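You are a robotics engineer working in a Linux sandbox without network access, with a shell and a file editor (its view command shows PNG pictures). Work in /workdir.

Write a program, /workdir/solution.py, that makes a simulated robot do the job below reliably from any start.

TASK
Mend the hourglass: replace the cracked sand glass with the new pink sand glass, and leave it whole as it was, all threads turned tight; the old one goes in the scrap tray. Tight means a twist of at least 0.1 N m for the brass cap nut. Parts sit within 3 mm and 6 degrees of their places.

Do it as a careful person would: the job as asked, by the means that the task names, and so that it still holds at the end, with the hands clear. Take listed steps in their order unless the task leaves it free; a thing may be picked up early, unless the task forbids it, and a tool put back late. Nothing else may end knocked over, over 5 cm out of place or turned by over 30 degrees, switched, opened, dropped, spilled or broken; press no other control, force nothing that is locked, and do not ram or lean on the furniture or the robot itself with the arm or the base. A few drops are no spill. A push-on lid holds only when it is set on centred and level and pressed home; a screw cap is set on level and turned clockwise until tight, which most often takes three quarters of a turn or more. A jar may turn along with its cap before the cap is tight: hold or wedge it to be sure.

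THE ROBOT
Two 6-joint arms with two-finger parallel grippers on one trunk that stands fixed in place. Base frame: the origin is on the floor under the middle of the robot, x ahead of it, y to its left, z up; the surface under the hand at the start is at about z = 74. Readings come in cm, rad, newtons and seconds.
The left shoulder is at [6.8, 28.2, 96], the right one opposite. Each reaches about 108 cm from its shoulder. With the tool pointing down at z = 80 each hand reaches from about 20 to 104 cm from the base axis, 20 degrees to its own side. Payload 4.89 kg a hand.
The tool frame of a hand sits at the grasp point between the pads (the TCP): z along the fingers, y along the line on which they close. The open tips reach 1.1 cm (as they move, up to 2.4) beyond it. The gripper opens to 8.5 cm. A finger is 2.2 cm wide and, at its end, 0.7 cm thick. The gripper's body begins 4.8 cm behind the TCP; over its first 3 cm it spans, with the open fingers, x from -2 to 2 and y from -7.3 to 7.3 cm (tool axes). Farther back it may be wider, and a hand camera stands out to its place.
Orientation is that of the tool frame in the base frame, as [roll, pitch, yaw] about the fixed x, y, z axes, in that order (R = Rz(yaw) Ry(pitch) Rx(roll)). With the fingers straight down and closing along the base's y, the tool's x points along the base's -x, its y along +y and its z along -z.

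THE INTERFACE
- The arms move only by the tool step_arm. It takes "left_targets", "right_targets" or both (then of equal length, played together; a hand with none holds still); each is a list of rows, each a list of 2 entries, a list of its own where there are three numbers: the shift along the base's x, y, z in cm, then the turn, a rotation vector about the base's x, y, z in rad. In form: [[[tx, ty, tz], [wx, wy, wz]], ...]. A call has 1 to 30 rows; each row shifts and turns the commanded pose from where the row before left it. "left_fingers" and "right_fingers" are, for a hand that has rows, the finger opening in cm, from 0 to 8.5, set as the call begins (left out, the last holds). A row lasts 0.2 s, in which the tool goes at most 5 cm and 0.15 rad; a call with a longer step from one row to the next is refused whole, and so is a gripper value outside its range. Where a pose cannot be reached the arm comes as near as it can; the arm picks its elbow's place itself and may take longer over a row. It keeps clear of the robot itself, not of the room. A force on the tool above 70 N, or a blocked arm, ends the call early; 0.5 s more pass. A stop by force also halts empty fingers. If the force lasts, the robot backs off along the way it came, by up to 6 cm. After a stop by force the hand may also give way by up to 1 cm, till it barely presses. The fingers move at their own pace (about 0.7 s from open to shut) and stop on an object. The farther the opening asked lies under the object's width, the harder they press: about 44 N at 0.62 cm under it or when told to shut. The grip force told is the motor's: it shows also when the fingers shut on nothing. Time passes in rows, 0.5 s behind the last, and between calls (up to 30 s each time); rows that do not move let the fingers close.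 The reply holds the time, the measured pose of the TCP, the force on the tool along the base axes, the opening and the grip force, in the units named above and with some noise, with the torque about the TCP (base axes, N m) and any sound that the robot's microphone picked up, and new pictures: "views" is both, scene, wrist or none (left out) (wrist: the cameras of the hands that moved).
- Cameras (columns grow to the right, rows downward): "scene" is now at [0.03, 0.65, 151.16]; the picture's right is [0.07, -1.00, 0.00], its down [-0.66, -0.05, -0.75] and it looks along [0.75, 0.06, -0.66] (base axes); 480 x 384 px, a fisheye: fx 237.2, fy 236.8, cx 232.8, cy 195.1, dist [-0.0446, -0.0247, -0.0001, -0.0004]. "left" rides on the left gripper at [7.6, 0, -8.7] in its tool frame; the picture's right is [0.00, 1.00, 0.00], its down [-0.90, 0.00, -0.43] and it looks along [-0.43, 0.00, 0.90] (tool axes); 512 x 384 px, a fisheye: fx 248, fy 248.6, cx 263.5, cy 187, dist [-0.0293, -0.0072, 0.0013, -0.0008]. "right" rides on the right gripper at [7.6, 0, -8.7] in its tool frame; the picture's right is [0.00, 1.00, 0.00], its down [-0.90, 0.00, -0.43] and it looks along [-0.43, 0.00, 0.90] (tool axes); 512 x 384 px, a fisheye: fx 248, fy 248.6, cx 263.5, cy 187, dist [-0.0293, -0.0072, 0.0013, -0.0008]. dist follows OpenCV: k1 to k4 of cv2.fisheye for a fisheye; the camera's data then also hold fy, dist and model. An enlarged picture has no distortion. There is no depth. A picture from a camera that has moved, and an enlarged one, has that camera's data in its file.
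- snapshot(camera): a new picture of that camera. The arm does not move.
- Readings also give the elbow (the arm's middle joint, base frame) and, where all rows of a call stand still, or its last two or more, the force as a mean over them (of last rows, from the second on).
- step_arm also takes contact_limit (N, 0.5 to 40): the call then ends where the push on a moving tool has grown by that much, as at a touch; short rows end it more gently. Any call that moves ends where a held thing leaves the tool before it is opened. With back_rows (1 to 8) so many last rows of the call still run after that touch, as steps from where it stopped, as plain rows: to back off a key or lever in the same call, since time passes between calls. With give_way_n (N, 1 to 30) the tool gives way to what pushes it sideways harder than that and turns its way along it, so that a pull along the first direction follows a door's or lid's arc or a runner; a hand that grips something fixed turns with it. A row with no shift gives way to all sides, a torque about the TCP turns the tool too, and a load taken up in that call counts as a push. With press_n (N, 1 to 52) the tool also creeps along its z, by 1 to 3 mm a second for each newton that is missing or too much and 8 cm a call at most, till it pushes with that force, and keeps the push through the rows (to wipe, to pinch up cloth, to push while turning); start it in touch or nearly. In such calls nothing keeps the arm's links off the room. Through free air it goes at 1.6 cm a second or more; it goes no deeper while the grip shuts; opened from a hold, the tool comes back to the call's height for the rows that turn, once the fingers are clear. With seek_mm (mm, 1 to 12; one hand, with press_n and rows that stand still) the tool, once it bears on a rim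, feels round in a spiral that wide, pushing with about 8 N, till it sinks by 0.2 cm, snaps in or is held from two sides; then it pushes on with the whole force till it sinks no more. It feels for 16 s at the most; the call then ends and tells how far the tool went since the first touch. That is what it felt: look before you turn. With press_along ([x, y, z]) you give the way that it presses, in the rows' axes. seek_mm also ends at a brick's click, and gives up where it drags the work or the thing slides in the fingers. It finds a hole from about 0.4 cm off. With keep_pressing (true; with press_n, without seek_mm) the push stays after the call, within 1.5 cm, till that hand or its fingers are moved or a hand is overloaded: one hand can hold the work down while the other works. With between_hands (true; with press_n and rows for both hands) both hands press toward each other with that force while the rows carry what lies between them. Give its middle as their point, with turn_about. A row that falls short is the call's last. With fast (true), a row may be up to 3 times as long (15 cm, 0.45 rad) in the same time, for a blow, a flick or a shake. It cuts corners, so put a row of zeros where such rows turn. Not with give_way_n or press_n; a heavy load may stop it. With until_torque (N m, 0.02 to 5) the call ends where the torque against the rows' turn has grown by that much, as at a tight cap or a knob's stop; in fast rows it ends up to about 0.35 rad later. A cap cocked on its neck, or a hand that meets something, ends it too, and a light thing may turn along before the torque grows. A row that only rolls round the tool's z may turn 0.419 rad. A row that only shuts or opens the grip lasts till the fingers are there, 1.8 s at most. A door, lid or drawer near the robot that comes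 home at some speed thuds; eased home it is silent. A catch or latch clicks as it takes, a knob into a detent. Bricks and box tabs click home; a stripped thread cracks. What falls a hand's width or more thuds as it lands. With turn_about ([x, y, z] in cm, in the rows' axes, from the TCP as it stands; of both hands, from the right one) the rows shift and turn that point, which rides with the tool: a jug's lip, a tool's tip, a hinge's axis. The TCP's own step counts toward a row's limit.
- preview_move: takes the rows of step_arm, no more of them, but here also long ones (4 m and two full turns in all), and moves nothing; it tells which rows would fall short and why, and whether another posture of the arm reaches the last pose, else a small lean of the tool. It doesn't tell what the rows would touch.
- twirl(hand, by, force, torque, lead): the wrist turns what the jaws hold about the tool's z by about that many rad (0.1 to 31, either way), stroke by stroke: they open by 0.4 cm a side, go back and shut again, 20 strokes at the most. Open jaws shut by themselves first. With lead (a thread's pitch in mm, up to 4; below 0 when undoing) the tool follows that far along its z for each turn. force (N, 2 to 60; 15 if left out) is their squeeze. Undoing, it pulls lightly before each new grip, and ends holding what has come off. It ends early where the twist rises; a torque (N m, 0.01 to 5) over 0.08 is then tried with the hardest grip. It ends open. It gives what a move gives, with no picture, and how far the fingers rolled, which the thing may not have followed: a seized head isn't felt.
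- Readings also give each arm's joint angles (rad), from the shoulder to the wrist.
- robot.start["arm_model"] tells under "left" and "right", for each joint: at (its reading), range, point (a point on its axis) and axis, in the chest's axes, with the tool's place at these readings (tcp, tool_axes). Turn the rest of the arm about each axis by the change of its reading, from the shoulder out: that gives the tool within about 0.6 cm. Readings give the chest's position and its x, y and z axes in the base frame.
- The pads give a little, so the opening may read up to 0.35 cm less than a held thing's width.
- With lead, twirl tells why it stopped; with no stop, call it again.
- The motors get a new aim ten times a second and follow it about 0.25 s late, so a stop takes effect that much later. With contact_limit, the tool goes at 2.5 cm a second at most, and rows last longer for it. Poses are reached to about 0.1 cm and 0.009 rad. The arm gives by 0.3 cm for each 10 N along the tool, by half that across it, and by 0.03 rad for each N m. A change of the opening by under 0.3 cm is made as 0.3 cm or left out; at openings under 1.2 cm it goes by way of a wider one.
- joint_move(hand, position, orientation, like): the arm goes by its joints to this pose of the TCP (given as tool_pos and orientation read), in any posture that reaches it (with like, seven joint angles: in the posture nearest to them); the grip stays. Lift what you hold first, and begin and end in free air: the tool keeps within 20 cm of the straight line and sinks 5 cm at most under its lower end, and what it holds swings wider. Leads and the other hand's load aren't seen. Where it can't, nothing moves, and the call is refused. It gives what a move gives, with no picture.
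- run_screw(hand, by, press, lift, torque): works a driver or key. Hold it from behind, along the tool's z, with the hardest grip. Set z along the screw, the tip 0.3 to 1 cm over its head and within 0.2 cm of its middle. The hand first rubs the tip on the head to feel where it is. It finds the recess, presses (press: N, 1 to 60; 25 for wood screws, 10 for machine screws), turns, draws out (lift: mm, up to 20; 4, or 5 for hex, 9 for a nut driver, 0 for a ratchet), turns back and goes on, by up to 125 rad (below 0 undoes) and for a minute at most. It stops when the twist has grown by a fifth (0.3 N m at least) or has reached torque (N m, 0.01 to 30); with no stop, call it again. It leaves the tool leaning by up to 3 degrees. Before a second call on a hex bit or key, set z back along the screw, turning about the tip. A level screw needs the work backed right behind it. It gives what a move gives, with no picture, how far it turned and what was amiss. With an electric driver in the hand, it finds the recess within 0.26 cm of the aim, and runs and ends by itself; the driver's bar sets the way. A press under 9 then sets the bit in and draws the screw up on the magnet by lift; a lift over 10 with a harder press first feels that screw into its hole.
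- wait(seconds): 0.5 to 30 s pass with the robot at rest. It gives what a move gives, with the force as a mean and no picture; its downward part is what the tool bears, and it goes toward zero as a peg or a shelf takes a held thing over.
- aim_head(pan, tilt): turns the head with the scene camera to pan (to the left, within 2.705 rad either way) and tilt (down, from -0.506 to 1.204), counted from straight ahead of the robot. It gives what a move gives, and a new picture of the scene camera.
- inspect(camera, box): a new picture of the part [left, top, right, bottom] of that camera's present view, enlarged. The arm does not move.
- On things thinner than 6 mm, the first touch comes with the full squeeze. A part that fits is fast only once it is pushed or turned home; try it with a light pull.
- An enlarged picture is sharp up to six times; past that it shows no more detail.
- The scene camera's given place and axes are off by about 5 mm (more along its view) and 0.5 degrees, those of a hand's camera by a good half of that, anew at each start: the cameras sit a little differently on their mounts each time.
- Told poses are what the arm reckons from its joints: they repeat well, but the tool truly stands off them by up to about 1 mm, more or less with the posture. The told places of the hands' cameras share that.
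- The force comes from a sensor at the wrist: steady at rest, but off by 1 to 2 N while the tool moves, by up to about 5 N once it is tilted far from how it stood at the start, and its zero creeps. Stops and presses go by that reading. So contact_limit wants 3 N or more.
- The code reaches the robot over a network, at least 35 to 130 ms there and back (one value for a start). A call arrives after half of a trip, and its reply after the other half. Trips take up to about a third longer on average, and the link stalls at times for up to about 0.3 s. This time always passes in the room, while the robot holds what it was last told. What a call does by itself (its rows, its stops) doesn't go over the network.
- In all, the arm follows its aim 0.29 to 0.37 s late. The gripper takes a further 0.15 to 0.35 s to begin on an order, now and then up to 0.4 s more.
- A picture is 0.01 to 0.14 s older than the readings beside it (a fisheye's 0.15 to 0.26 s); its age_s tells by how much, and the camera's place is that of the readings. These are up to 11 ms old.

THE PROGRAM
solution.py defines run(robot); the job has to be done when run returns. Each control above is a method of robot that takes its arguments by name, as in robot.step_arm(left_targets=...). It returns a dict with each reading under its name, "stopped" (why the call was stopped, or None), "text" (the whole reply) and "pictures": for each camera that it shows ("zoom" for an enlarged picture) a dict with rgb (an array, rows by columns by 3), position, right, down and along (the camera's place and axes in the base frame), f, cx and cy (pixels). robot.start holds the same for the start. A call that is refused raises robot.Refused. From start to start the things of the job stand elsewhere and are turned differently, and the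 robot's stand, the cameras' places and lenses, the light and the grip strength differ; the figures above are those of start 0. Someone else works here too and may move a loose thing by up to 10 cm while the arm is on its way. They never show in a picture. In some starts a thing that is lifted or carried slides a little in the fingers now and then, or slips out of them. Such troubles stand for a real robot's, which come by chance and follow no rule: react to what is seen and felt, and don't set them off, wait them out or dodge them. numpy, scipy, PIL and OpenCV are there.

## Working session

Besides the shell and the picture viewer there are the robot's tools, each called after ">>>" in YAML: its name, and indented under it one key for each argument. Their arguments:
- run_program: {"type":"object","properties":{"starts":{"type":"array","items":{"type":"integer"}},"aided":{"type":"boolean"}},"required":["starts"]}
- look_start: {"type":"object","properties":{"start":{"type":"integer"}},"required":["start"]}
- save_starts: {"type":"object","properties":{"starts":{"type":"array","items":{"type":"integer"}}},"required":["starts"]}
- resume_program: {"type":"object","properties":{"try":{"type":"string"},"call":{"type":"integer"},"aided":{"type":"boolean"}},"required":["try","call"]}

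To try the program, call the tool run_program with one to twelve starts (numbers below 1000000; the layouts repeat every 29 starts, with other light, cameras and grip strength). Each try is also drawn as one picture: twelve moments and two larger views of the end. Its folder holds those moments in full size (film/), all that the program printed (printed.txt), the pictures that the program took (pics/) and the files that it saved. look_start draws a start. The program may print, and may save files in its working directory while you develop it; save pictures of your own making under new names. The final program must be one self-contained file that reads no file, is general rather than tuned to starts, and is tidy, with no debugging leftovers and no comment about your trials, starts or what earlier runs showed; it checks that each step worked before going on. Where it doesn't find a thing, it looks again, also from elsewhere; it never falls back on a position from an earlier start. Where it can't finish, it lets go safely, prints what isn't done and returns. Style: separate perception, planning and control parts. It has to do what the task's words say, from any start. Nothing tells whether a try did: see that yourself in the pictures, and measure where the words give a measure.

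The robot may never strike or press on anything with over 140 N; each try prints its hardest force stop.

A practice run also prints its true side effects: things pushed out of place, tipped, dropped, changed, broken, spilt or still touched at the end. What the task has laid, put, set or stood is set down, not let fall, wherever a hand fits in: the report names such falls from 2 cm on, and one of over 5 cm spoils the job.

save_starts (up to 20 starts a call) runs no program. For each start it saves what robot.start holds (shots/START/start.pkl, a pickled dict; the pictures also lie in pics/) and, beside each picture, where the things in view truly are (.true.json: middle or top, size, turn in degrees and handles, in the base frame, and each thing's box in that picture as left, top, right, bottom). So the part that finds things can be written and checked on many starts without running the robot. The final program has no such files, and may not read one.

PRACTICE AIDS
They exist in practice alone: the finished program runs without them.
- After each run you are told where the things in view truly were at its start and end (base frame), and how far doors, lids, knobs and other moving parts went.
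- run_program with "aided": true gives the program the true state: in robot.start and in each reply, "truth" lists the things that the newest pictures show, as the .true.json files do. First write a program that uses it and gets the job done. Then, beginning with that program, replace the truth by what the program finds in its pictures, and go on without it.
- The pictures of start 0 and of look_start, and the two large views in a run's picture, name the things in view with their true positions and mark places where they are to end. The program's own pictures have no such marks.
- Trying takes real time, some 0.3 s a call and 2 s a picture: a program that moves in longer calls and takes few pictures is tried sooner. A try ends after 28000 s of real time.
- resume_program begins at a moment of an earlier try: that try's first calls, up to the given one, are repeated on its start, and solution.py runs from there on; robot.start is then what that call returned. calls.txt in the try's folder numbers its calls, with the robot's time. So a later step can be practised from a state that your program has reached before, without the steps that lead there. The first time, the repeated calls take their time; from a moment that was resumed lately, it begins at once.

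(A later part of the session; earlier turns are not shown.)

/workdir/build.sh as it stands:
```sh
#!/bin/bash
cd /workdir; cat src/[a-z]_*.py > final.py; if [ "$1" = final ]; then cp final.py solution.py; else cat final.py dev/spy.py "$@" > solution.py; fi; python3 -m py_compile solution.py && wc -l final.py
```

```bash
cd /workdir && cat src/g_skills.py
```

```text
# ---------------------------------------------------------------------------
# Control: skills that join looking, planning and moving
# ---------------------------------------------------------------------------

TABLE_MIDDLE = np.array([76.0, 0.0, 74.0])      # roughly: where to look first
TABLE_RADIUS = 42.0
REST = {"left": Pose(np.array([46.0, 38.0, 110.0]), FINGERS_DOWN),
        "right": Pose(np.array([46.0, -38.0, 110.0]), FINGERS_DOWN)}
FREE_HEIGHT = 25.0      # over the table: there the empty hand passes over everything
EASY_REACH = 78.0       # from an arm's root: there the hand stands upright with room to spare
MOUNT_DOUBT = np.array([0.3, 0.3, 0.3, 0.006, 0.006, 0.006])
FEELERS = [np.zeros(3), np.zeros(3), *circle(np.zeros(3), 0.09, 4)]


class Workshop:
    def __init__(self, robot):
        self.link = Link(robot)
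        self.head, self.left, self.right = Head(self.link), Hand(self.link, "left"), Hand(self.link, "right")
        self.scene = Scene(TABLE_MIDDLE[2])
        self.bad_spots = []

    # Moving about

    def cross(self, hand, goal, fingers=None):
        """Up, and across to a pose over the goal: high with an empty hand, no higher than needed with a part."""
        points, floor = hand_hull(max(hand.opening, fingers or 0)), self.scene.table_level + FREE_HEIGHT
        heavy = hand.part is self.scene.frame
        if hand.part:
            carried = hand.part.hull(hand.hold)
            points, fingers = np.vstack([points, carried]), None
            floor = self.scene.board_level + (0.9 if heavy else 4.5) + goal.place[2] - goal.out(carried)[:, 2].min()
        if span(goal.place - hand.pose.place) < 3:
            floor = 0.0
        first, last = crossing(points, hand.pose, goal, floor, self.scene.obstacles(1.5))
        pace, climb = 2.0 if hand.part else 4.0, first.place[2] - hand.pose.place[2]
        if climb > 0.3:
            within = hand.drawn_in(first)
            if span(within.place - first.place) > 0:
                hand.rise(min(climb, 5.0), pace)
            hand.go(within, pace)
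        if hand.go(hand.drawn_in(last), 0.7 if heavy else pace, fingers, touch=8 * heavy):
            raise Trouble("the hourglass met something on its way")

    def travel(self, hand, goal, fingers=None):
        if goal is not REST[hand.name]:
            self.withdraw(self.right if hand is self.left else self.left)
        if abs(hand.roll - turn_between(hand.pose.axes, goal.axes)[2]) > 2.9:
            self.cross(hand, Pose(hand.pose.place, turned(UP * hand.roll) @ hand.pose.axes))
        self.cross(hand, goal, fingers)
        for pose in (goal.shifted(UP * min(hand.pose.place[2] - goal.place[2], 5.0)), goal):
            if np.linalg.norm(pose.place - hand.pose.place) > 0.4 and hand.go(pose, 1.0, touch=6):
                raise Trouble("something is in the hand's way")

    def withdraw(self, hand):
        if np.linalg.norm(hand.pose.place - REST[hand.name].place) > 1:
            self.travel(hand, REST[hand.name])

    # Looking

    def view_round(self, hand, part, points):
        """A view of these points that knows what may hide the part."""
        view = hand.look(points)
        if part.state == HELD:
            return view
        view.blockers = [(other.shape, other.pose) for other in self.scene.standing(part)
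                         if other is not self.scene.frame or part.state == STANDING]
        if hand.part:
            solid = [Lathe("held", lathe.profile[1:-1], lathe.at) for lathe in hand.part.round_pieces]
            view.blockers.append((solid, view.tool @ hand.hold))
        return view

    def view_of(self, hand, part, margin=0.6):
        return self.view_round(hand, part, np.vstack([circle(point, margin, 4) for point in part.hull(part.pose)]))

    def measure(self, hand, part):
        """Updates the pose of a standing part from where the hand is now. Returns whether it was there."""
        view, levels = self.view_of(hand, part), self.scene.levels(part.pose.place)
        fit = track(view, part)
        if not fit or fit.score < 0.45:
            where = (view, part, part.pose.place, 4.0, levels, self.scene.places(part))
            fit, leaning = best_of([fit, spot(*where)], part), spot(*where, LOOSE)
            if leaning and leaning.score > (fit.score + 0.1 if fit else 0.42):
                part.pose = leaning.pose
                return True
        if fit:
            part.stand_at(fit.pose, levels)
        return fit is not None

    def search(self, hand, part):
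        """Looks for a part that is not where it was: with the hand's camera from several sides, then with the head."""
        scene = self.scene
        last = at_height(part.pose.place, scene.table_level)
        scene.note(part, STANDING)
        for side in (0.0, 0.9, -0.9, 2.0, -2.0) if not hand.part or hand.part in scene.nuts else ():
            yaw = hand.outward(last) + side
            self.travel(hand, hand.drawn_in(Pose(last + UP * 36 - 9 * heading(yaw), pointing(yaw))), OPEN)
            view = self.view_round(hand, part, circle(last, 24.0))
            fit = spot(view, part, last, 14.0, scene.levels(), scene.places(part))
            if fit:
                break
        else:
            self.withdraw(hand)
            fit = spot(self.head.look(TABLE_MIDDLE, TABLE_RADIUS), part, last, 30.0, scene.levels(), scene.places(part))
        if not fit:
            scene.note(part, ASTRAY)
            raise Trouble(f"the {part.name} is nowhere to be seen")
        part.stand_at(fit.pose, scene.levels(fit.pose.place))

    def find(self, hand, part, vantage, fingers=None):
        """Brings the hand to vantage(pose of the part) and measures the standing part from there."""
        if part.state == ASTRAY:
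            self.search(hand, part)
        for _ in range(4):
            self.travel(hand, vantage(part.pose), fingers)
            before = part.pose.place
            if not self.measure(hand, part):
                self.search(hand, part)
            elif span(part.pose.place - before) < 1.5:
                return
        raise Trouble(f"the {part.name} cannot be made out")

    def look_at_frame(self, hand):
        def vantage(frame):
            choices = (pointing(hand.outward(frame.place), lean) for lean in np.arange(0, 0.7, 0.1))
            return hand.first_in_reach(Pose(frame.out(UP * STUD_TOP) - 7.0 * axes[:, 2], axes) for axes in choices)

        self.find(hand, self.scene.frame, vantage, OPEN)

    def look_for_tray(self):
        """With the head, past the withdrawn hands."""
        for hand in (self.left, self.right):
            self.withdraw(hand)
        seen = spot_tray(self.head.look(self.scene.tray.place, 26.0), self.scene.tray.place, 26.0)
        if not seen:
            raise Trouble("the tray is nowhere to be seen")
        return seen

    def calibrate(self, hand):
        """Learns how the hand's camera really sits, from views all round the frame."""
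        frame = self.scene.frame
        self.look_at_frame(hand)
        views = []
        for roll in (-2.1, 2.1, 0.0):
            hand.wind(roll)
            views.append(self.view_of(hand, frame, 1.5))
        hand.go(hand.drawn_in(hand.pose.shifted(6.0 * (UP - heading(hand.outward(frame.pose.place))))))
        views.append(self.view_of(hand, frame, 1.5))
        if not calibrate(views, frame, MOUNT_DOUBT):
            raise Trouble(f"the views of the {hand.name} camera do not agree")
        hand.calibrated = True

    def check_hold(self, hand):
        """Measures how the held part sits in the fingers."""
        part = hand.part
        part.pose = hand.pose @ hand.hold
        view = self.view_of(hand, part, 1.2)
        fit = fit_loose(view, part, view.tool @ Pose(UP * GRIPS[part.name].beyond))
        if not fit:
            raise Trouble(f"the {part.name} cannot be made out in the fingers")
        part.pose, hand.hold = fit.pose, view.tool.inverse() @ fit.pose

    # Taking

    def close_on(self, hand, part, hardest=False):
        hand.set_fingers(0.0 if hardest else GRIPS[part.name].shut)
        if not hand.is_gripping(part):
            raise Trouble(f"the fingers missed the {part.name}")

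    def note_taken(self, hand, part):
        hand.part, hand.hold = part, hand.pose.inverse() @ part.pose
        self.scene.note(part, HELD)

    def take(self, hand, part, axes):
        """Goes down over a part and shuts the fingers on it."""
        goal = grasp(part, axes)
        over = goal.shifted(UP * min(hand.pose.place[2] - goal.place[2], 4.5))
        if hand.go(over, 1.0, GRIPS[part.name].open, touch=5) or hand.go(goal, 0.5, touch=4):
            if hand.pose.place[2] > goal.place[2] + 0.5:
                raise Trouble(f"the fingers came down on the {part.name}")
            goal = goal.shifted(UP * (hand.pose.place[2] + 0.2 - goal.place[2]))
        hand.settle(goal)
        self.close_on(hand, part)
        self.note_taken(hand, part)

    def fetch(self, hand, part, bound_for=None):
        """Lifts a loose part, in a grasp that also reaches the place that it is bound for."""
        if hand.part is part:
            return self.check_hold(hand)
        grip = GRIPS[part.name]

        def vantage(pose):
            choices = grasp_choices(part, pose, hand.outward(pose.place), self.scene.obstacles(0.3, part))
            onward = np.zeros(3) if bound_for is None else bound_for - pose.place
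            return hand.first_in_reach(goal.shifted(UP * grip.stand_off) for goal in choices
                                       if bound_for is None or hand.reaches(goal.shifted(onward + UP * 4.0), 2.5))

        self.find(hand, part, vantage, grip.open)
        self.take(hand, part, hand.pose.axes)
        hand.rise(0.9 + max(self.scene.board_level - part.pose.place[2] - part.foot, 0.0), 0.4)
        self.check_hold(hand)

    def mend_hold(self, hand):
        """Takes the held part anew from a free spot if it sits too badly in the fingers to go into the frame."""
        part = hand.part
        if not is_fit_for_frame(part, hand.hold):
            self.park(hand, part.pose.place)
            self.fetch(hand, part)

    def is_in_frame(self, hand, part):
        """Whether the plate or a glass is seen on or about its seat. If so, its pose is updated."""
        scene, last = self.scene, part.pose
        if part.state in (STANDING, HELD):
            return False
        if part.state == MOUNTED:
            self.look_at_frame(hand)
            last = scene.seat(part)
        part.pose = seat = scene.seat(part)
        if part.state == MOUNTED and part is scene.plate:
            return True
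        self.travel(hand, Pose(scene.frame.pose.place + [-3.0, 0.0, 25.8], FINGERS_DOWN), OPEN)
        view = self.view_of(hand, part, 1.5)
        fit = track(view, part)
        if fit and fit.score > 0.4:
            part.stand_at(fit.pose)
            return True
        part.pose = seat.shifted(UP * 1.2)
        fit = fit_loose(view, part, Pose(seat.place))
        part.pose = fit.pose if fit else last
        if not fit:
            scene.note(part, ASTRAY)
        return fit is not None

    def take_out(self, hand, part):
        """Lifts the plate or a glass clear of the studs, or fetches it if it is no longer in the frame."""
        if not self.is_in_frame(hand, part):
            return self.fetch(hand, part)
        frame = self.scene.frame.pose
        axes = axes_in_frame(part, frame, hand.outward(frame.place))
        self.travel(hand, Pose(at_height(grasp(part, axes).place, frame.place[2] + 22.5), axes), GRIPS[part.name].open)
        self.take(hand, part, axes)
        if hand.rise(frame.place[2] + STUD_TOP + 1.0 - part.pose.place[2] - part.foot, 0.5, touch=6):
            raise Trouble(f"the {part.name} does not come out")
        self.check_hold(hand)

    # Setting down

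    def lower(self, hand, goal):
        """Lowers the held part onto the goal until it bears. Returns how far over the goal it does."""
        for _ in range(3):
            before = hand.pose.place[2]
            if not hand.go(goal.shifted(UP * -0.6), 0.12, touch=5 if hand.part is self.scene.frame else 3):
                return -0.6
            if hand.pose.place[2] < goal.place[2] + 0.25 or hand.pose.place[2] > before - 0.15:
                break
        return hand.pose.place[2] - goal.place[2]

    def let_go(self, hand, state, clear=5.0):
        part, hand.part = hand.part, None
        part.pose = hand.pose @ hand.hold
        self.scene.note(part, state)
        hand.set_fingers(GRIPS[part.name].open)
        hand.rise(clear)

    def set_down(self, hand, place, axes, yaw=None):
        """Stands the held part with its foot at a place, lets go and makes sure that it stands."""
        part = hand.part
        origin = place - UP * part.foot
        for _ in range(3):
            self.travel(hand, setting(hand.hold, origin + UP * 1.2, axes, yaw))
            self.check_hold(hand)
            goal = setting(hand.hold, origin, axes, yaw)
            hand.go(goal.shifted(UP * 0.8), 0.5, touch=6)
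            if abs(self.lower(hand, goal)) < 0.5:
                break
        else:
            self.bad_spots.append((place, 5.0))
            raise Trouble(f"the {part.name} found no footing")
        self.let_go(hand, STANDING, GRIPS[part.name].stand_off)
        part.stand_at(part.pose, [place[2]])
        if not self.measure(hand, part):
            self.scene.note(part, ASTRAY)
            raise Trouble(f"the {part.name} does not stand where it was set")

    def park(self, hand, wish):
        """Stands the held part on the bare table, where the hand can come at it again."""
        scene, part = self.scene, hand.part
        taken = [(other.pose.place, other.radius + (13.0 if other.heights[1] > 5 else part.radius + 4.5))
                 for other in scene.standing()]
        place = free_spot(scene.table, wish, part.radius + 2.5, taken + self.bad_spots, [(hand.root, EASY_REACH)])
        self.set_down(hand, at_height(place, scene.table_level),
                      pointing(hand.outward(place), GRIPS[part.name].lean))

    def insert(self, hand, rest, lead_in, clear, aside=0.0):
        """Brings the held part over the frame and lowers it until it bears, at the height rest over its seat.

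        It is looked at from the height clear, with the hand aside if the part would hide the frame,
        and goes straight down from the height lead_in.
        """
        scene, part = self.scene, hand.part

        def over(frame, height):
            seat = scene.seat(part, frame)
            return setting(hand.hold, seat.place + UP * height, axes_in_frame(part, frame, hand.outward(frame.place)),
                           None if part.is_round else seat.yaw)

        for feeler in FEELERS:
            self.find(hand, scene.frame, lambda frame: over(frame, clear).shifted(
                aside * heading(hand.outward(frame.place))))
            if aside:
                self.travel(hand, over(scene.frame.pose, clear))
            self.check_hold(hand)
            if not is_fit_for_frame(part, hand.hold):
                raise Trouble(f"the {part.name} has slid in the fingers")
            above, goal = (over(scene.frame.pose, height).shifted(feeler) for height in (lead_in, rest))
            hand.go(over(scene.frame.pose, clear), 0.5)
            if not hand.go(above, 0.5, touch=4):
                hand.settle(above, hand.hold.place, 0.05)
                if abs(self.lower(hand, goal)) < 0.25:
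                    return
            hand.rise(over(scene.frame.pose, clear).place[2] - hand.pose.place[2], 0.5, touch=8)
        raise Trouble(f"the {part.name} does not go into its place")
```

```bash
cd /workdir && cat src/h_job.py
```

```text
# ---------------------------------------------------------------------------
# The job
# ---------------------------------------------------------------------------

NUT_OPEN = GRIPS["cap nut"].open
AXIS_DOUBT = np.array([0.1, 0.1, 0.0, 0.0, 0.0, 0.0])
STROKE = 5.6            # of the wrist, between two grips
TIGHT = 0.16            # N m: well over what is asked, and under what turns the frame on the table
TIGHT_ENOUGH = 0.13
ATTEMPTS = 6


class Mending(Workshop):
    """The steps of the job. Each starts from what is known of the scene, so that it can be tried again."""

    def __init__(self, robot):
        super().__init__(robot)
        self.work_place = self.home = self.carrier = None

    # Before and after

    def survey(self):
        scene = self.scene
        for hand in (self.left, self.right):
            hand.go(REST[hand.name], 4.0, OPEN)
        for shift in ([0, 0, 0], [8, 0, 0], [5, 15, 0], [5, -15, 0]):
            centre = at_height(TABLE_MIDDLE + shift, scene.board_level)
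            view = self.head.look(centre, TABLE_RADIUS)
            fits = {part: spot(view, part, centre, 32.0, [scene.board_level]) for part in scene.standing()}
            scene.tray = spot_tray(view, centre, TABLE_RADIUS)
            if all(fits.values()) and scene.tray:
                break
        else:
            raise Trouble("the hourglass, the pink glass and the tray are not all to be seen")
        for part, fit in fits.items():
            part.stand_at(fit.pose, [scene.board_level])
        scene.table = bare_table(view, TABLE_MIDDLE, TABLE_RADIUS)
        self.carrier = min(self.left, self.right, key=lambda hand: span(scene.frame.pose.place - hand.root))

    def choose_work_place(self):
        """A bare spot near the hourglass in easy reach of both arms, whose height a fingertip then feels."""
        scene, hand = self.scene, self.left
        place = free_spot(scene.table, scene.frame.pose.place, scene.frame.radius + 3.5,
                          [(part.pose.place, 18.0) for part in scene.standing()] + self.bad_spots,
                          [(self.left.root, EASY_REACH), (self.right.root, EASY_REACH)])
        over = Pose(place + UP * (FINGER_REACH + 2.0), FINGERS_DOWN)
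        self.travel(hand, over, 1.5)
        if not hand.go(over.shifted(UP * -4.0), 0.14, touch=4):
            self.bad_spots.append((place, 5.0))
            raise Trouble("the table is not where it should be")
        scene.set_table_level(hand.pose.place[2] - FINGER_REACH)
        self.work_place = at_height(place, scene.table_level)
        hand.rise(3.0)

    def bring_hourglass_near(self):
        """Where it stands, no arm can come down upright on all three nuts."""
        hand, frame = self.carrier, self.scene.frame
        if not hand.calibrated:
            self.calibrate(hand)
            self.home = frame.pose
        self.fetch(hand, frame)
        self.set_down(hand, self.work_place, hand.pose.axes)

    def put_hourglass_back(self):
        hand, scene = self.carrier, self.scene
        if not hand.part:
            scene.tray = self.look_for_tray()
        place = clear_of(self.home.place, scene.tray.place, span(TRAY_SIZE) / 2 + scene.frame.radius + 0.5)
        self.fetch(hand, scene.frame, place)
        self.set_down(hand, place, hand.pose.axes, self.home.yaw)

    # The nuts

    def look_at_nut(self, nut):
        """From over its stud. Returns how high the nut is over its seat, or None if it is not there."""
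        hand, scene, last = self.left, self.scene, nut.pose
        self.find(hand, scene.frame, lambda frame: grasp(nut, FINGERS_DOWN, scene.seat(nut, frame)).shifted(UP * 4.0),
                  NUT_OPEN)
        nut.pose = seat = scene.seat(nut)
        raised = nut_height(self.view_of(hand, nut, 1.0), nut, seat)
        if raised is None:
            nut.pose = last if nut.state == ASTRAY else seat
        else:
            nut.pose = seat.shifted(UP * (raised if raised > 0.1 else 0.0))
        scene.note(nut, ASTRAY if raised is None else MOUNTED)
        return raised

    def come_onto_nut(self, nut, roll):
        """Goes down round a nut on its stud, with the wrist wound to a roll. Returns whether it is there."""
        hand = self.left
        if nut.state in (STANDING, HELD) or self.look_at_nut(nut) is None:
            return False
        hand.wind(roll)
        if hand.go(grasp(nut, levelled(hand.pose.axes)), 0.5, touch=4):
            raise Trouble("the fingers came down on the nut")
        return True

    def regrip(self, nut, roll):
        """Opens the fingers, winds the wrist to a roll, looks at the nut and moves onto its axis."""
        hand = self.left
        if hand.opening < NUT_OPEN - 0.3:
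            hand.set_fingers(NUT_OPEN)
        if abs(roll - hand.roll) > 0.05:
            hand.wind(roll)
        view = self.view_of(hand, nut)
        fit = track(view, nut) or spot(view, nut, nut.pose.place, 0.8, [nut.pose.place[2]])
        if not fit:
            raise Trouble("the nut is not between the fingers")
        nut.stand_at(fit.pose)
        hand.settle(grasp(nut, levelled(hand.pose.axes)))

    def stroke(self, nut, angle, **options):
        """Turns the gripped nut clockwise, following its thread. Returns whether the twist rose."""
        start = self.left.roll
        stopped = self.left.swing(angle, -PITCH * angle / TURN, **options)
        nut.pose = nut.pose.shifted(-UP * PITCH * (self.left.roll - start) / TURN)
        return stopped

    def turns_home(self, nut):
        """The angle that is left between a nut and its seat."""
        return (nut.pose.place[2] - self.scene.seat(nut).place[2]) / PITCH * TURN

    def unscrew(self, nut):
        """With the fingers round a nut, undoes it until it yields to a light pull."""
        hand = self.left
        views = [self.view_of(hand, nut)]
        hand.wind(STROKE / 2)
        calibrate(views + [self.view_of(hand, nut)], nut, AXIS_DOUBT)
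        for count in range(12):
            self.regrip(nut, STROKE / 2)
            if count == 0:
                self.close_on(hand, nut, hardest=True)
                self.stroke(nut, -0.6, pace=0.1)
            self.close_on(hand, nut)
            self.stroke(nut, -STROKE / 2 - hand.roll)
            if self.turns_home(nut) > THREAD / PITCH * TURN:
                nut.pose = Pose(at_height(nut.pose.place, self.scene.seat(nut).place[2] + THREAD))
                start = hand.pose
                if not hand.rise(0.5, 0.05, touch=3):
                    nut.pose = nut.pose.shifted(hand.pose.place - start.place)
                    break
        else:
            raise Trouble("a nut does not come off")
        self.note_taken(hand, nut)
        hand.rise(1.6, 0.5)
        hand.wind(0.0)
        self.check_hold(hand)

    def take_nut_off(self, nut):
        scene = self.scene
        if self.come_onto_nut(nut, STROKE / 2 - np.pi):
            self.unscrew(nut)
        else:
            self.fetch(self.left, nut)
        self.park(self.left, scene.frame.pose.place + [7.0 * (scene.nuts.index(nut) - 1.5), 22.0, 0.0])

    def start_nut(self, nut):
        """Sets a nut on its stud and gives it half a turn."""
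        hand = self.left
        self.fetch(hand, nut)
        self.mend_hold(hand)
        self.insert(hand, THREAD, THREAD + 0.7, 4.0)
        nut.pose = Pose(at_height((hand.pose @ hand.hold).place, self.scene.seat(nut).place[2] + THREAD))
        hand.rise(-0.08)
        self.stroke(nut, STROKE / 2 - hand.roll, about=nut.pose.place)
        hand.part = None
        self.scene.note(nut, MOUNTED)
        hand.set_fingers(NUT_OPEN)
        hand.settle(grasp(nut, levelled(hand.pose.axes)))

    def tighten(self, nut):
        """Turns a nut in small steps with the hardest grip while the twist rises. Returns whether it is tight."""
        hand = self.left
        self.regrip(nut, -1.5)
        idle = np.mean([hand.felt_twist() for _ in range(3)])
        self.close_on(hand, nut, hardest=True)
        hand.rise(-0.12)
        twists, best, since_best = [0.0, 0.0], 0.0, 0
        while best < TIGHT and since_best < 8:
            hand.swing(0.035)
            twists.append(hand.twist - idle)
            level = np.mean(twists[-3:])
            since_best = 0 if level > best + 0.005 else since_best + 1
            best = max(best, level)
        hand.set_fingers(NUT_OPEN)
        return best > TIGHT_ENOUGH

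    def put_nut_on(self, nut):
        hand = self.left
        if not self.come_onto_nut(nut, -STROKE / 2):
            self.start_nut(nut)
        for _ in range(14):
            self.regrip(nut, -STROKE / 2)
            self.close_on(hand, nut)
            left = max(self.turns_home(nut), 0.0)
            stopped = self.stroke(nut, min(left + 1.0, STROKE), pace=0.15 if left < STROKE + 1.5 else 0.41,
                                  until_torque=0.06)
            nut.pose = nut.pose.shifted(UP * max(-self.turns_home(nut), 0.0) * PITCH / TURN)
            if (stopped or left + 1.0 < STROKE) and self.tighten(nut):
                break
        else:
            raise Trouble("a nut does not get tight")
        hand.rise(4.0)
        raised = self.look_at_nut(nut)
        if raised is None or raised > 0.22:
            self.take_nut_off(nut)
            raise Trouble("a nut has not come down on the plate")

    # The plate

    def take_plate_off(self):
        self.take_out(self.left, self.scene.plate)
        self.park(self.left, self.scene.frame.pose.place + [-4.0, -20.0, 0.0])

    def put_plate_on(self):
        hand, plate = self.left, self.scene.plate
        self.take_out(hand, plate)
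        self.mend_hold(hand)
        self.insert(hand, 0.0, 2.4, 3.8, aside=8.0)
        self.let_go(hand, MOUNTED)
        self.look_at_frame(hand)

    # The glasses

    def scrap_old_glass(self):
        hand, scene, glass = self.right, self.scene, self.scene.old_glass
        if not hand.part:
            self.calibrate(hand)
        self.take_out(hand, glass)
        for _ in range(3):
            before = scene.tray.place
            axes = pointing(hand.outward(before), GLASS_GRIP.lean)
            vantage = setting(hand.hold, before + UP * 13.0 - 9.0 * heading(hand.outward(before)), axes)
            self.travel(hand, hand.drawn_in(vantage))
            scene.tray = spot_tray(hand.look(circle(before, 20.0)), before, 24.0) or self.look_for_tray()
            if span(scene.tray.place - before) < 3.0:
                break
        goal = hand.first_in_reach(setting(hand.hold, place, axes) for place in tray_spots(scene.tray, hand.root))
        self.set_down(hand, (goal @ hand.hold).place, axes)
        scene.tray = self.look_for_tray()
        if not scene.in_tray(glass.pose.place):
            raise Trouble("the cracked glass is not in the tray")

    def put_new_glass_in(self):
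        hand, glass = self.left, self.scene.new_glass
        self.take_out(hand, glass)
        self.mend_hold(hand)
        self.insert(hand, 0.0, 1.3, STUD_TOP - GLASS_SEAT + 1.2)
        self.let_go(hand, MOUNTED, 10.0)
        if not self.is_in_frame(hand, glass) or np.linalg.norm(glass.pose.place - self.scene.seat(glass).place) > 0.45:
            raise Trouble("the pink glass does not sit in its ring")

    # The course of the work

    def steps(self):
        nuts = list(enumerate(self.scene.nuts, 1))
        return [("find the things", self.survey),
                ("choose a place to work", self.choose_work_place),
                ("bring the hourglass near", self.bring_hourglass_near),
                ("check the left camera", self.calibrate, self.left),
                *((f"take nut {number} off", self.take_nut_off, nut) for number, nut in nuts),
                ("take the end plate off", self.take_plate_off),
                ("put the cracked glass in the tray", self.scrap_old_glass),
                ("put the pink glass in", self.put_new_glass_in),
                ("put the end plate on", self.put_plate_on),
                *((f"screw nut {number} tight", self.put_nut_on, nut) for number, nut in nuts),
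                ("put the hourglass back", self.put_hourglass_back),
                ("clear the hands", self.clear_hands)]

    def free_fingers(self):
        """Opens fingers that carry nothing, so that they can rise from whatever is between them."""
        for hand in (self.left, self.right):
            if not hand.part and hand.opening < GLASS_GRIP.open - 0.3:
                hand.set_fingers(3.6 if hand.opening < 3.9 else GLASS_GRIP.open)

    def clear_hands(self):
        for hand in (self.left, self.right):
            if hand.part:
                self.park(hand, hand.pose.place)
            self.withdraw(hand)

    def attempt(self, name, step, *arguments):
        """Runs a step until it works, from a new look each time. Returns whether it did."""
        for count in range(ATTEMPTS):
            try:
                if count:
                    self.free_fingers()
                step(*arguments)
                return True
            except Trouble as trouble:
                print(f"Trouble in '{name}': {trouble}.")
        return False


def run(robot):
    job = Mending(robot)
    steps = job.steps()
    for number, step in enumerate(steps):
        if not job.attempt(*step):
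            if number:
                job.attempt("let go safely", job.clear_hands)
            print(f"Not done: {', '.join(name for name, *_ in steps[number:])}.")
            return
    print("The hourglass is mended.")
```

```bash
cd /workdir && ./build.sh && ls runs | tail -5 && df -h . | tail -1
```

```text
1585 final.py
014_start3
014_start6
014_start7
015_start1
016_start1
/dev/vda        252G  1.8G   80G   3% /
```

>>> run_program:
  starts: [1,6]
  aided: true

```text
start 1: the program ran to its end; ended at 618 s after 357 calls; force stops 0; side effects: none; picture: runs/017_start1/film.png
truly, at the start (base frame, cm): hourglass frame middle [86.6, 10.3, 83.2], turned -89.0 degrees; pink sand glass middle [92.3, 23.4, 81.2], turned -89.0 degrees; hourglass end plate middle [86.6, 10.3, 90.7], turned -89.0 degrees; brass cap nut middle [91.3, 10.4, 91.9], turned -89.0 degrees; brass cap nut middle [84.2, 14.3, 91.9], turned -89.0 degrees; brass cap nut middle [84.3, 6.2, 91.9], turned -89.0 degrees; cracked sand glass middle [86.6, 10.3, 83.0], turned -89.0 degrees; scrap tray top [90.0, -9.6, 75.1], turned -89.0 degrees
truly, at the end (base frame, cm): hourglass frame middle [65.2, 6.3, 82.5], turned -73.0 degrees; pink sand glass middle [92.3, 23.4, 81.2], turned -89.0 degrees; hourglass end plate middle [57.1, -11.1, 75.7], turned -89.0 degrees; brass cap nut middle [56.6, 28.5, 75.0], turned -162.0 degrees; brass cap nut middle [64.2, 28.5, 75.0], turned -158.0 degrees; brass cap nut middle [70.6, 30.0, 75.0], turned -145.0 degrees; cracked sand glass middle [65.2, 6.3, 82.3], turned -74.0 degrees; scrap tray top [90.0, -9.6, 75.1], turned -89.0 degrees
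Trouble in 'take the end plate off': the end plate cannot be made out in the fingers.
Trouble in 'take the end plate off': the end plate cannot be made out in the fingers.
Trouble in 'take the end plate off': the end plate cannot be made out in the fingers.
Trouble in 'take the end plate off': the end plate cannot be made out in the fingers.
Trouble in 'take the end plate off': the end plate cannot be made out in the fingers.
Trouble in 'take the end plate off': the end plate cannot be made out in the fingers.
Trouble in 'let go safely': the end plate cannot be made out in the fingers.
Trouble in 'let go safely': the end plate cannot be made out in the fingers.
Trouble in 'let go safely': the end plate cannot be made out in the fingers.
Trouble in 'let go safely': the end plate cannot be made out in the fingers.
Trouble in 'let go safely': the end plate cannot be made out in the fingers.
Not done: take the end plate off, put the cracked glass in the tray, put the pink glass in, put the end plate on, screw nut 1 tight, screw nut 2 tight, screw nut 3 tight, put the hourglass back, clear the hands.

start 6: the program ran to its end; ended at 584 s after 380 calls; force stops 0; side effects: none; picture: runs/017_start6/film.png
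truly, at the start (base frame, cm): hourglass frame middle [81.2, 9.8, 83.2], turned -89.0 degrees; pink sand glass middle [87.1, 22.8, 81.2], turned -89.0 degrees; hourglass end plate middle [81.2, 9.8, 90.7], turned -89.0 degrees; brass cap nut middle [85.9, 9.8, 91.9], turned -89.0 degrees; brass cap nut middle [78.8, 13.8, 91.9], turned -89.0 degrees; brass cap nut middle [78.9, 5.7, 91.9], turned -89.0 degrees; cracked sand glass middle [81.2, 9.8, 83.0], turned -89.0 degrees; scrap tray top [84.5, -10.2, 75.1], turned -89.0 degrees
truly, at the end (base frame, cm): hourglass frame middle [62.5, 10.3, 82.5], turned -84.0 degrees; pink sand glass middle [87.1, 22.8, 81.2], turned -89.0 degrees; hourglass end plate middle [58.6, -9.5, 75.7], turned -99.0 degrees; brass cap nut middle [52.6, 31.4, 75.0], turned 149.0 degrees; brass cap nut middle [60.1, 32.0, 75.0], turned -162.0 degrees; brass cap nut middle [66.6, 33.5, 75.0], turned -156.0 degrees; cracked sand glass middle [62.5, 10.3, 82.3], turned -84.0 degrees; scrap tray top [84.5, -10.2, 75.1], turned -89.0 degrees
Trouble in 'put the cracked glass in the tray': a place is out of the right arm's reach.
Trouble in 'put the cracked glass in the tray': a place is out of the right arm's reach.
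Trouble in 'put the cracked glass in the tray': a place is out of the right arm's reach.
Trouble in 'put the cracked glass in the tray': a place is out of the right arm's reach.
Trouble in 'put the cracked glass in the tray': a place is out of the right arm's reach.
Trouble in 'put the cracked glass in the tray': a place is out of the right arm's reach.
Not done: put the cracked glass in the tray, put the pink glass in, put the end plate on, screw nut 1 tight, screw nut 2 tight, screw nut 3 tight, put the hourglass back, clear the hands.
```

```bash
cd /workdir && grep -n "STEP\|TB" runs/017_start1/log.txt | head -30; n=$(grep -n "STEP take the end plate" runs/017_start1/log.txt | head -1 | cut -d: -f1); sed -n "$n,+75p" runs/017_start1/log.txt | grep -v "^   T" | cut -c1-230
```

```text
1:== STEP find the things 0
12:== STEP choose a place to work 3.4
18:== STEP bring the hourglass near 28.0
77:== STEP check the left camera 92.3
108:== STEP take nut 1 off 109.2
213:== STEP take nut 2 off 257.6
319:== STEP take nut 3 off 387.4
444:== STEP take the end plate off 535.9
491:TB check_hold < ch < take_out < take_plate_off < st
493:== STEP take the end plate off 570.2
513:TB check_hold < ch < fetch < take_out < take_plate_off < st
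515:== STEP take the end plate off 570.2
535:TB check_hold < ch < fetch < take_out < take_plate_off < st
537:== STEP take the end plate off 570.2
557:TB check_hold < ch < fetch < take_out < take_plate_off < st
559:== STEP take the end plate off 570.2
579:TB check_hold < ch < fetch < take_out < take_plate_off < st
581:== STEP take the end plate off 570.2
601:TB check_hold < ch < fetch < take_out < take_plate_off < st
603:== STEP let go safely 570.2
626:TB check_hold < ch < set_down < park < clear_hands < st
628:== STEP let go safely 587.1
649:TB check_hold < ch < set_down < park < clear_hands < st
651:== STEP let go safely 590.1
672:TB check_hold < ch < set_down < park < clear_hands < st
674:== STEP let go safely 593.2
695:TB check_hold < ch < set_down < park < clear_hands < st
697:== STEP let go safely 596.3
718:TB check_hold < ch < set_down < park < clear_hands < st
720:== STEP let go safely 599.3
== STEP take the end plate off 535.9
[302] travel.cross.go l t=539.1 p=[70.68, 29.91, 99.03] tilt=[-2. -1.] q6=-0.199 F=[-0.3, 0.5, -0.8] Mz=-0.01 w=3.25 g=0.0  
[303] travel.cross.go l t=541.1 p=[65.97, 7.56, 98.9] tilt=[-2.  7.] q6=-0.194 F=[0.6, 0.6, 0.1] Mz=0.0 w=8.53 g=0.0  
[304] find.travel.go l t=542.2 p=[65.97, 7.66, 98.03] tilt=[-2. -3.] q6=-0.199 F=[0.1, 0.3, -0.1] Mz=0.0 w=8.53 g=0.1  
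[306] view_round.look.enlarge ZOOM {'camera': 'left', 'box': [164, 76, 364, 276]}
   FIT base [66.02  7.56 73.99] yaw 12.6 tilt 0.0 d=[ 0.01 -0.04  0.  ] s=0.04 err= w=8.53 base:0.16 knob:0.01 plate:0.04 post1:0.12 stud0:0.06 stud1:0.01 stud2:0.01
   FIT base [65.05  6.22 74.  ] yaw 17.7 tilt 0.0 d=[ 0.01 -0.02  0.01] s=0.47 err= w=8.53 base:0.64 knob:0.37 plate:0.70 post1:0.13 stud0:0.56 stud1:0.18 stud2:0.22
   FIT base [65.15  6.05 73.97] yaw 20.1 tilt 0.0 d=[-0.14  0.06 -0.02] s=0.24 err= w=8.53 base:0.14 knob:0.12 plate:0.35 post1:0.00 stud0:0.64 stud1:0.06 stud2:0.02
   FIT base [64.68  6.35 73.99] yaw 20.1 tilt 0.0 d=[-0.05  0.04  0.  ] s=0.14 err= w=8.53 base:0.15 knob:0.08 plate:0.09 post1:0.11 stud0:0.17 stud1:0.14 stud2:0.37
   FIT base [64.57  6.56 74.69] yaw 15.5 tilt 0.0 d=[-0.08  0.   -0.  ] s=0.22 err= w=8.53 base:0.15 knob:0.15 plate:0.23 post1:0.44 stud0:0.63 stud1:0.03 stud2:0.12
   FIT base [65.04  6.21 74.69] yaw 16.8 tilt 0.0 d=[-0.08 -0.03 -0.  ] s=0.22 err= w=8.53 base:0.46 knob:0.14 plate:0.26 post1:0.07 stud0:0.23 stud1:0.14 stud2:0.19
   FIT base [65.07  6.54 74.69] yaw 20.3 tilt 0.0 d=[-0.06 -0.02  0.  ] s=0.18 err= w=8.53 base:0.39 knob:0.09 plate:0.15 post1:0.22 stud0:0.31 stud1:0.30 stud2:0.04
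   FIT base [65.07  6.27 74.02] yaw 16.0 tilt 0.2 d=[0.02 0.03 0.03] s=0.46 err= w=8.53 base:0.78 knob:0.35 plate:0.71 post1:0.23 stud0:0.22 stud1:0.39 stud2:0.21
   FIT base [65.07  6.27 74.02] yaw 17.8 tilt 0.2 d=[-0.22  0.27  0.03] s=0.48 err= w=8.53 base:0.75 knob:0.39 plate:0.72 post1:0.09 stud0:0.54 stud1:0.16 stud2:0.23
   FIT base [65.06  6.28 74.02] yaw 17.9 tilt 0.2 d=[ 0.34 -0.04  0.03] s=0.49 err= w=8.53 base:0.76 knob:0.40 plate:0.73 post1:0.10 stud0:0.56 stud1:0.15 stud2:0.23
   FIT base [65.03  6.25 74.03] yaw 16.1 tilt 0.1 d=[ 0.38 -0.31 -0.66] s=0.44 err= w=8.53 base:0.41 knob:0.34 plate:0.70 post1:0.10 stud0:0.33 stud1:0.35 stud2:0.21
   FIT base [65.07  6.27 74.03] yaw 16.0 tilt 0.2 d=[-0.06  0.04 -0.66] s=0.47 err= w=8.53 base:0.79 knob:0.35 plate:0.71 post1:0.23 stud0:0.21 stud1:0.39 stud2:0.21
   FIT base [65.07  6.28 74.03] yaw 16.0 tilt 0.2 d=[-0.06 -0.28 -0.66] s=0.47 err= w=8.53 base:0.80 knob:0.35 plate:0.71 post1:0.22 stud0:0.22 stud1:0.39 stud2:0.21
[308] travel.cross.go l t=560.0 p=[65.08, 6.2, 98.03] tilt=[ 6. -3.] q6=-0.194 F=[-0.2, 0.9, 0.0] Mz=0.0 w=8.53 g=0.1  
[310] view_round.look.enlarge ZOOM {'camera': 'left', 'box': [163, 74, 363, 275]}
   FIT base [65.06  6.22 74.  ] yaw 17.7 tilt 0.0 d=[0.   0.   0.01] s=0.51 err= w=8.53 base:0.57 knob:0.49 plate:0.71 post1:0.04 stud0:0.60 stud1:0.34 stud2:0.15
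[311] travel.cross.go l t=563.0 p=[65.11, 6.24, 96.48] tilt=[-5.  5.] q6=-0.192 F=[0.2, 0.4, -0.1] Mz=0.01 w=3.59 g=0.1  
[312] take_out.take.go l t=564.0 p=[65.05, 6.14, 96.47] tilt=[ 4. -2.] q6=-0.199 F=[0.4, 1.0, -0.7] Mz=-0.01 w=3.59 g=0.0  
[313] take_out.take.go l t=566.4 p=[65.06, 6.22, 92.76] tilt=[0. 0.] q6=-0.194 F=[0.0, 0.7, -0.1] Mz=0.01 w=3.59 g=0.0  
[314] take.close_on.set_fingers l t=567.8 p=[65.07, 6.25, 92.8] tilt=[0. 0.] q6=-0.194 F=[0.7, 1.6, 0.4] Mz=0.02 w=2.03 g=19.1  
[315] take_out.rise.go l t=570.2 p=[65.06, 6.26, 96.44] tilt=[0. 0.] q6=-0.194 F=[0.3, 0.1, -2.1] Mz=0.0 w=2.03 g=19.3  
[317] view_round.look.enlarge ZOOM {'camera': 'left', 'box': [124, 66, 406, 347]}
   FIT plate [65.04  6.2  93.77] yaw 16.7 tilt 0.7 d=[-0.   -0.04 -0.06] s=0.62 err= w=2.03 hole1:0.87 knob:0.26 plate:0.72
   FIT plate [65.04  6.2  93.77] yaw 16.7 tilt 0.7 d=[-0.   -0.04 -0.06] s=0.62 err= w=2.03 hole1:0.87 knob:0.26 plate:0.72
   FIT plate [65.04  6.2  93.77] yaw 16.7 tilt 0.7 d=[-0.   -0.04 -0.06] s=0.62 err= w=2.03 hole1:0.87 knob:0.26 plate:0.72
   FIT plate [65.07  6.15 93.82] yaw 16.2 tilt 3.3 d=[-0.08 -0.02 -0.02] s=0.48 err= w=2.03 hole1:0.85 knob:0.24 plate:0.46
   FIT plate [65.04  6.2  93.77] yaw 16.7 tilt 0.7 d=[ 0.1  -0.1  -0.07] s=0.63 err= w=2.03 hole1:0.87 knob:0.27 plate:0.73
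   FIT plate [64.93  6.24 94.17] yaw 15.7 tilt 14.8 d=[-0.35  0.15  0.3 ] s=0.30 err= w=2.03 hole1:0.29 knob:0.18 plate:0.38
   FIT plate [65.1   6.16 93.47] yaw 18.3 tilt 13.2 d=[ 0.29 -0.21 -0.41] s=0.31 err= w=2.03 hole1:0.17 hole2:0.00 knob:0.16 plate:0.44
   FIT plate [65.05  6.2  93.76] yaw 16.6 tilt 0.7 d=[ 0.   -0.04  0.53] s=0.63 err= w=2.03 hole1:0.86 knob:0.26 plate:0.74
   FIT plate [65.05  6.2  93.76] yaw 16.6 tilt 0.7 d=[-0.1   0.03  0.52] s=0.62 err= w=2.03 hole1:0.84 knob:0.26 plate:0.73
   FIT plate [65.04  6.2  93.74] yaw 16.8 tilt 1.3 d=[ 0.1  -0.09  0.5 ] s=0.59 err= w=2.03 hole1:0.88 knob:0.26 plate:0.65
   FIT plate [65.24  6.19 93.82] yaw 18.2 tilt 15.5 d=[-0.04  0.1   0.55] s=0.30 err= w=2.03 hole1:0.73 knob:0.14 plate:0.23
   FIT plate [65.08  6.17 93.28] yaw 17.9 tilt 14.8 d=[ 0.27 -0.21 -0.  ] s=0.30 err= w=2.03 hole1:0.23 hole2:0.02 knob:0.16 plate:0.44
   FIT plate [65.05  6.2  93.75] yaw 16.6 tilt 0.7 d=[ 0.   -0.04  1.12] s=0.62 err= w=2.03 hole1:0.85 knob:0.26 plate:0.73
   FIT plate [65.05  6.2  93.75] yaw 16.6 tilt 0.8 d=[-0.1   0.02  1.11] s=0.61 err= w=2.03 hole1:0.84 knob:0.26 plate:0.72
   FIT plate [65.05  6.19 93.32] yaw 16.9 tilt 5.9 d=[ 0.11 -0.1   0.68] s=0.38 err= w=2.03 hole1:0.88 hole2:0.00 knob:0.08 plate:0.37
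   FIT plate [65.31  6.41 92.74] yaw 21.0 tilt 17.8 d=[0.02 0.32 0.07] s=0.23 err= w=2.03 hole1:0.31 knob:0.03 plate:0.32
   FIT plate [65.04  6.19 92.98] yaw 18.9 tilt 17.7 d=[ 0.23 -0.19  0.3 ] s=0.26 err= w=2.03 hole1:0.18 hole2:0.05 knob:0.20 plate:0.37
TB check_hold < ch < take_out < take_plate_off < st
PRINT Trouble in 'take the end plate off': the end plate cannot be made out in the fingers.
== STEP take the end plate off 570.2
[318] view_round.look.enlarge ZOOM {'camera': 'left', 'box': [124, 66, 406, 347]}
   FIT plate [65.04  6.2  93.77] yaw 16.7 tilt 0.7 d=[-0.   -0.04 -0.05] s=0.62 err= w=2.03 hole1:0.86 knob:0.27 plate:0.72
   FIT plate [65.04  6.2  93.77] yaw 16.7 tilt 0.7 d=[-0.   -0.04 -0.05] s=0.62 err= w=2.03 hole1:0.86 knob:0.27 plate:0.72
   FIT plate [65.04  6.2  93.77] yaw 16.7 tilt 0.6 d=[-0.   -0.04 -0.05] s=0.62 err= w=2.03 hole1:0.86 knob:0.27 plate:0.72
   FIT plate [65.07  6.16 93.82] yaw 16.2 tilt 3.3 d=[-0.08 -0.02 -0.01] s=0.47 err= w=2.03 hole1:0.84 knob:0.24 plate:0.45
   FIT plate [65.04  6.2  93.77] yaw 16.7 tilt 0.6 d=[ 0.1  -0.1  -0.06] s=0.63 err= w=2.03 hole1:0.86 knob:0.27 plate:0.73
   FIT plate [64.93  6.24 94.18] yaw 15.8 tilt 15.1 d=[-0.36  0.15  0.31] s=0.30 err= w=2.03 hole1:0.29 knob:0.19 plate:0.38
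   FIT plate [65.1   6.17 93.46] yaw 18.7 tilt 13.4 d=[ 0.3  -0.21 -0.41] s=0.31 err= w=2.03 hole1:0.17 hole2:0.00 knob:0.17 plate:0.44
   FIT plate [65.05  6.2  93.76] yaw 16.7 tilt 0.7 d=[ 0.   -0.04  0.54] s=0.63 err= w=2.03 hole1:0.85 knob:0.27 plate:0.74
   FIT plate [65.05  6.2  93.76] yaw 16.6 tilt 0.7 d=[-0.1   0.03  0.53] s=0.62 err= w=2.03 hole1:0.82 knob:0.27 plate:0.73
   FIT plate [65.04  6.2  93.73] yaw 16.8 tilt 1.3 d=[ 0.1  -0.09  0.5 ] s=0.59 err= w=2.03 hole1:0.88 knob:0.27 plate:0.65
   FIT plate [65.24  6.19 93.82] yaw 18.2 tilt 15.5 d=[-0.05  0.11  0.56] s=0.30 err= w=2.03 hole1:0.74 knob:0.15 plate:0.23
   FIT plate [65.08  6.17 93.29] yaw 18.9 tilt 14.9 d=[ 0.27 -0.21  0.02] s=0.30 err= w=2.03 hole1:0.22 hole2:0.04 knob:0.16 plate:0.43
   FIT plate [65.05  6.2  93.75] yaw 16.7 tilt 0.7 d=[ 0.   -0.03  1.13] s=0.62 err= w=2.03 hole1:0.84 knob:0.27 plate:0.73
   FIT plate [65.05  6.2  93.74] yaw 16.6 tilt 0.8 d=[-0.1   0.03  1.12] s=0.61 err= w=2.03 hole1:0.82 knob:0.27 plate:0.72
   FIT plate [65.05  6.19 93.25] yaw 16.9 tilt 6.4 d=[ 0.11 -0.1   0.61] s=0.35 err= w=2.03 hole1:0.87 hole2:0.00 knob:0.08 plate:0.32
   FIT plate [65.36  6.47 92.73] yaw 21.7 tilt 17.3 d=[0.08 0.38 0.07] s=0.23 err= w=2.03 hole1:0.30 knob:0.03 plate:0.33
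   FIT plate [65.04  6.19 92.97] yaw 18.9 tilt 17.8 d=[ 0.23 -0.19  0.3 ] s=0.26 err= w=2.03 hole1:0.17 hole2:0.02 knob:0.22 plate:0.36
TB check_hold < ch < fetch < take_out < take_plate_off < st
PRINT Trouble in 'take the end plate off': the end plate cannot be made out in the fingers.
== STEP take the end plate off 570.2
[319] view_round.look.enlarge ZOOM {'camera': 'left', 'box': [124, 66, 406, 347]}
   FIT plate [65.04  6.2  93.77] yaw 16.6 tilt 0.7 d=[-0.   -0.04 -0.05] s=0.63 err= w=2.03 hole1:0.87 knob:0.28 plate:0.72
   FIT plate [65.04  6.2  93.77] yaw 16.7 tilt 0.7 d=[-0.   -0.04 -0.05] s=0.62 err= w=2.03 hole1:0.87 knob:0.27 plate:0.72
```

```bash
cd /workdir && n=$(grep -n "STEP put the cracked" runs/017_start6/log.txt | head -1 | cut -d: -f1); sed -n "$n,+40p" runs/017_start6/log.txt | grep -v "^   T" | cut -c1-230
```

```text
== STEP put the cracked glass in the tray 571.9
[331] preview right hand would fall short: row 1 (row 1: the arm would mee
[332] preview right hand would fall short: row 1 (row 1: the arm would mee
[333] preview right hand would fall short: row 1 (row 1: the arm would mee
[334] preview right hand would fall short: row 1 (row 1: the arm would mee
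[335] preview right hand would fall short: row 1 (row 1: the arm would mee
[336] preview right hand would fall short: row 1 (row 1: the arm would mee
[337] preview right hand would fall short: row 1 (row 1: the arm would mee
TB first_in_reach < vantage < find < look_at_frame < calibrate < scrap_old_glass < st
PRINT Trouble in 'put the cracked glass in the tray': a place is out of the right arm's reach.
[338] free_fingers.set_fingers l t=574.3 p=[58.48, -9.43, 83.98] tilt=[ 8. -6.] q6=-0.182 F=[-1.0, -0.8, 0.1] Mz=0.0 w=3.63 g=0.1  
== STEP put the cracked glass in the tray 574.3
[339] preview right hand would fall short: row 1 (row 1: the arm would mee
[340] preview right hand would fall short: row 1 (row 1: the arm would mee
[341] preview right hand would fall short: row 1 (row 1: the arm would mee
[342] preview right hand would fall short: row 1 (row 1: the arm would mee
[343] preview right hand would fall short: row 1 (row 1: the arm would mee
[344] preview right hand would fall short: row 1 (row 1: the arm would mee
[345] preview right hand would fall short: row 1 (row 1: the arm would mee
TB first_in_reach < vantage < find < look_at_frame < calibrate < scrap_old_glass < st
PRINT Trouble in 'put the cracked glass in the tray': a place is out of the right arm's reach.
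[346] free_fingers.set_fingers l t=575.6 p=[58.48, -9.43, 83.98] tilt=[ 8. -6.] q6=-0.182 F=[-0.9, -0.7, 0.2] Mz=0.0 w=3.63 g=0.1  
== STEP put the cracked glass in the tray 575.6
[347] preview right hand would fall short: row 1 (row 1: the arm would mee
[348] preview right hand would fall short: row 1 (row 1: the arm would mee
[349] preview right hand would fall short: row 1 (row 1: the arm would mee
[350] preview right hand would fall short: row 1 (row 1: the arm would mee
[351] preview right hand would fall short: row 1 (row 1: the arm would mee
[352] preview right hand would fall short: row 1 (row 1: the arm would mee
[353] preview right hand would fall short: row 1 (row 1: the arm would mee
TB first_in_reach < vantage < find < look_at_frame < calibrate < scrap_old_glass < st
PRINT Trouble in 'put the cracked glass in the tray': a place is out of the right arm's reach.
[354] free_fingers.set_fingers l t=576.8 p=[58.48, -9.43, 83.98] tilt=[ 8. -6.] q6=-0.182 F=[-0.8, -1.1, 0.1] Mz=0.0 w=3.63 g=0.0  
== STEP put the cracked glass in the tray 576.8
[355] preview right hand would fall short: row 1 (row 1: the arm would mee
[356] preview right hand would fall short: row 1 (row 1: the arm would mee
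[357] preview right hand would fall short: row 1 (row 1: the arm would mee
[358] preview right hand would fall short: row 1 (row 1: the arm would mee
[359] preview right hand would fall short: row 1 (row 1: the arm would mee
[360] preview right hand would fall short: row 1 (row 1: the arm would mee
[361] preview right hand would fall short: row 1 (row 1: the arm would mee
```

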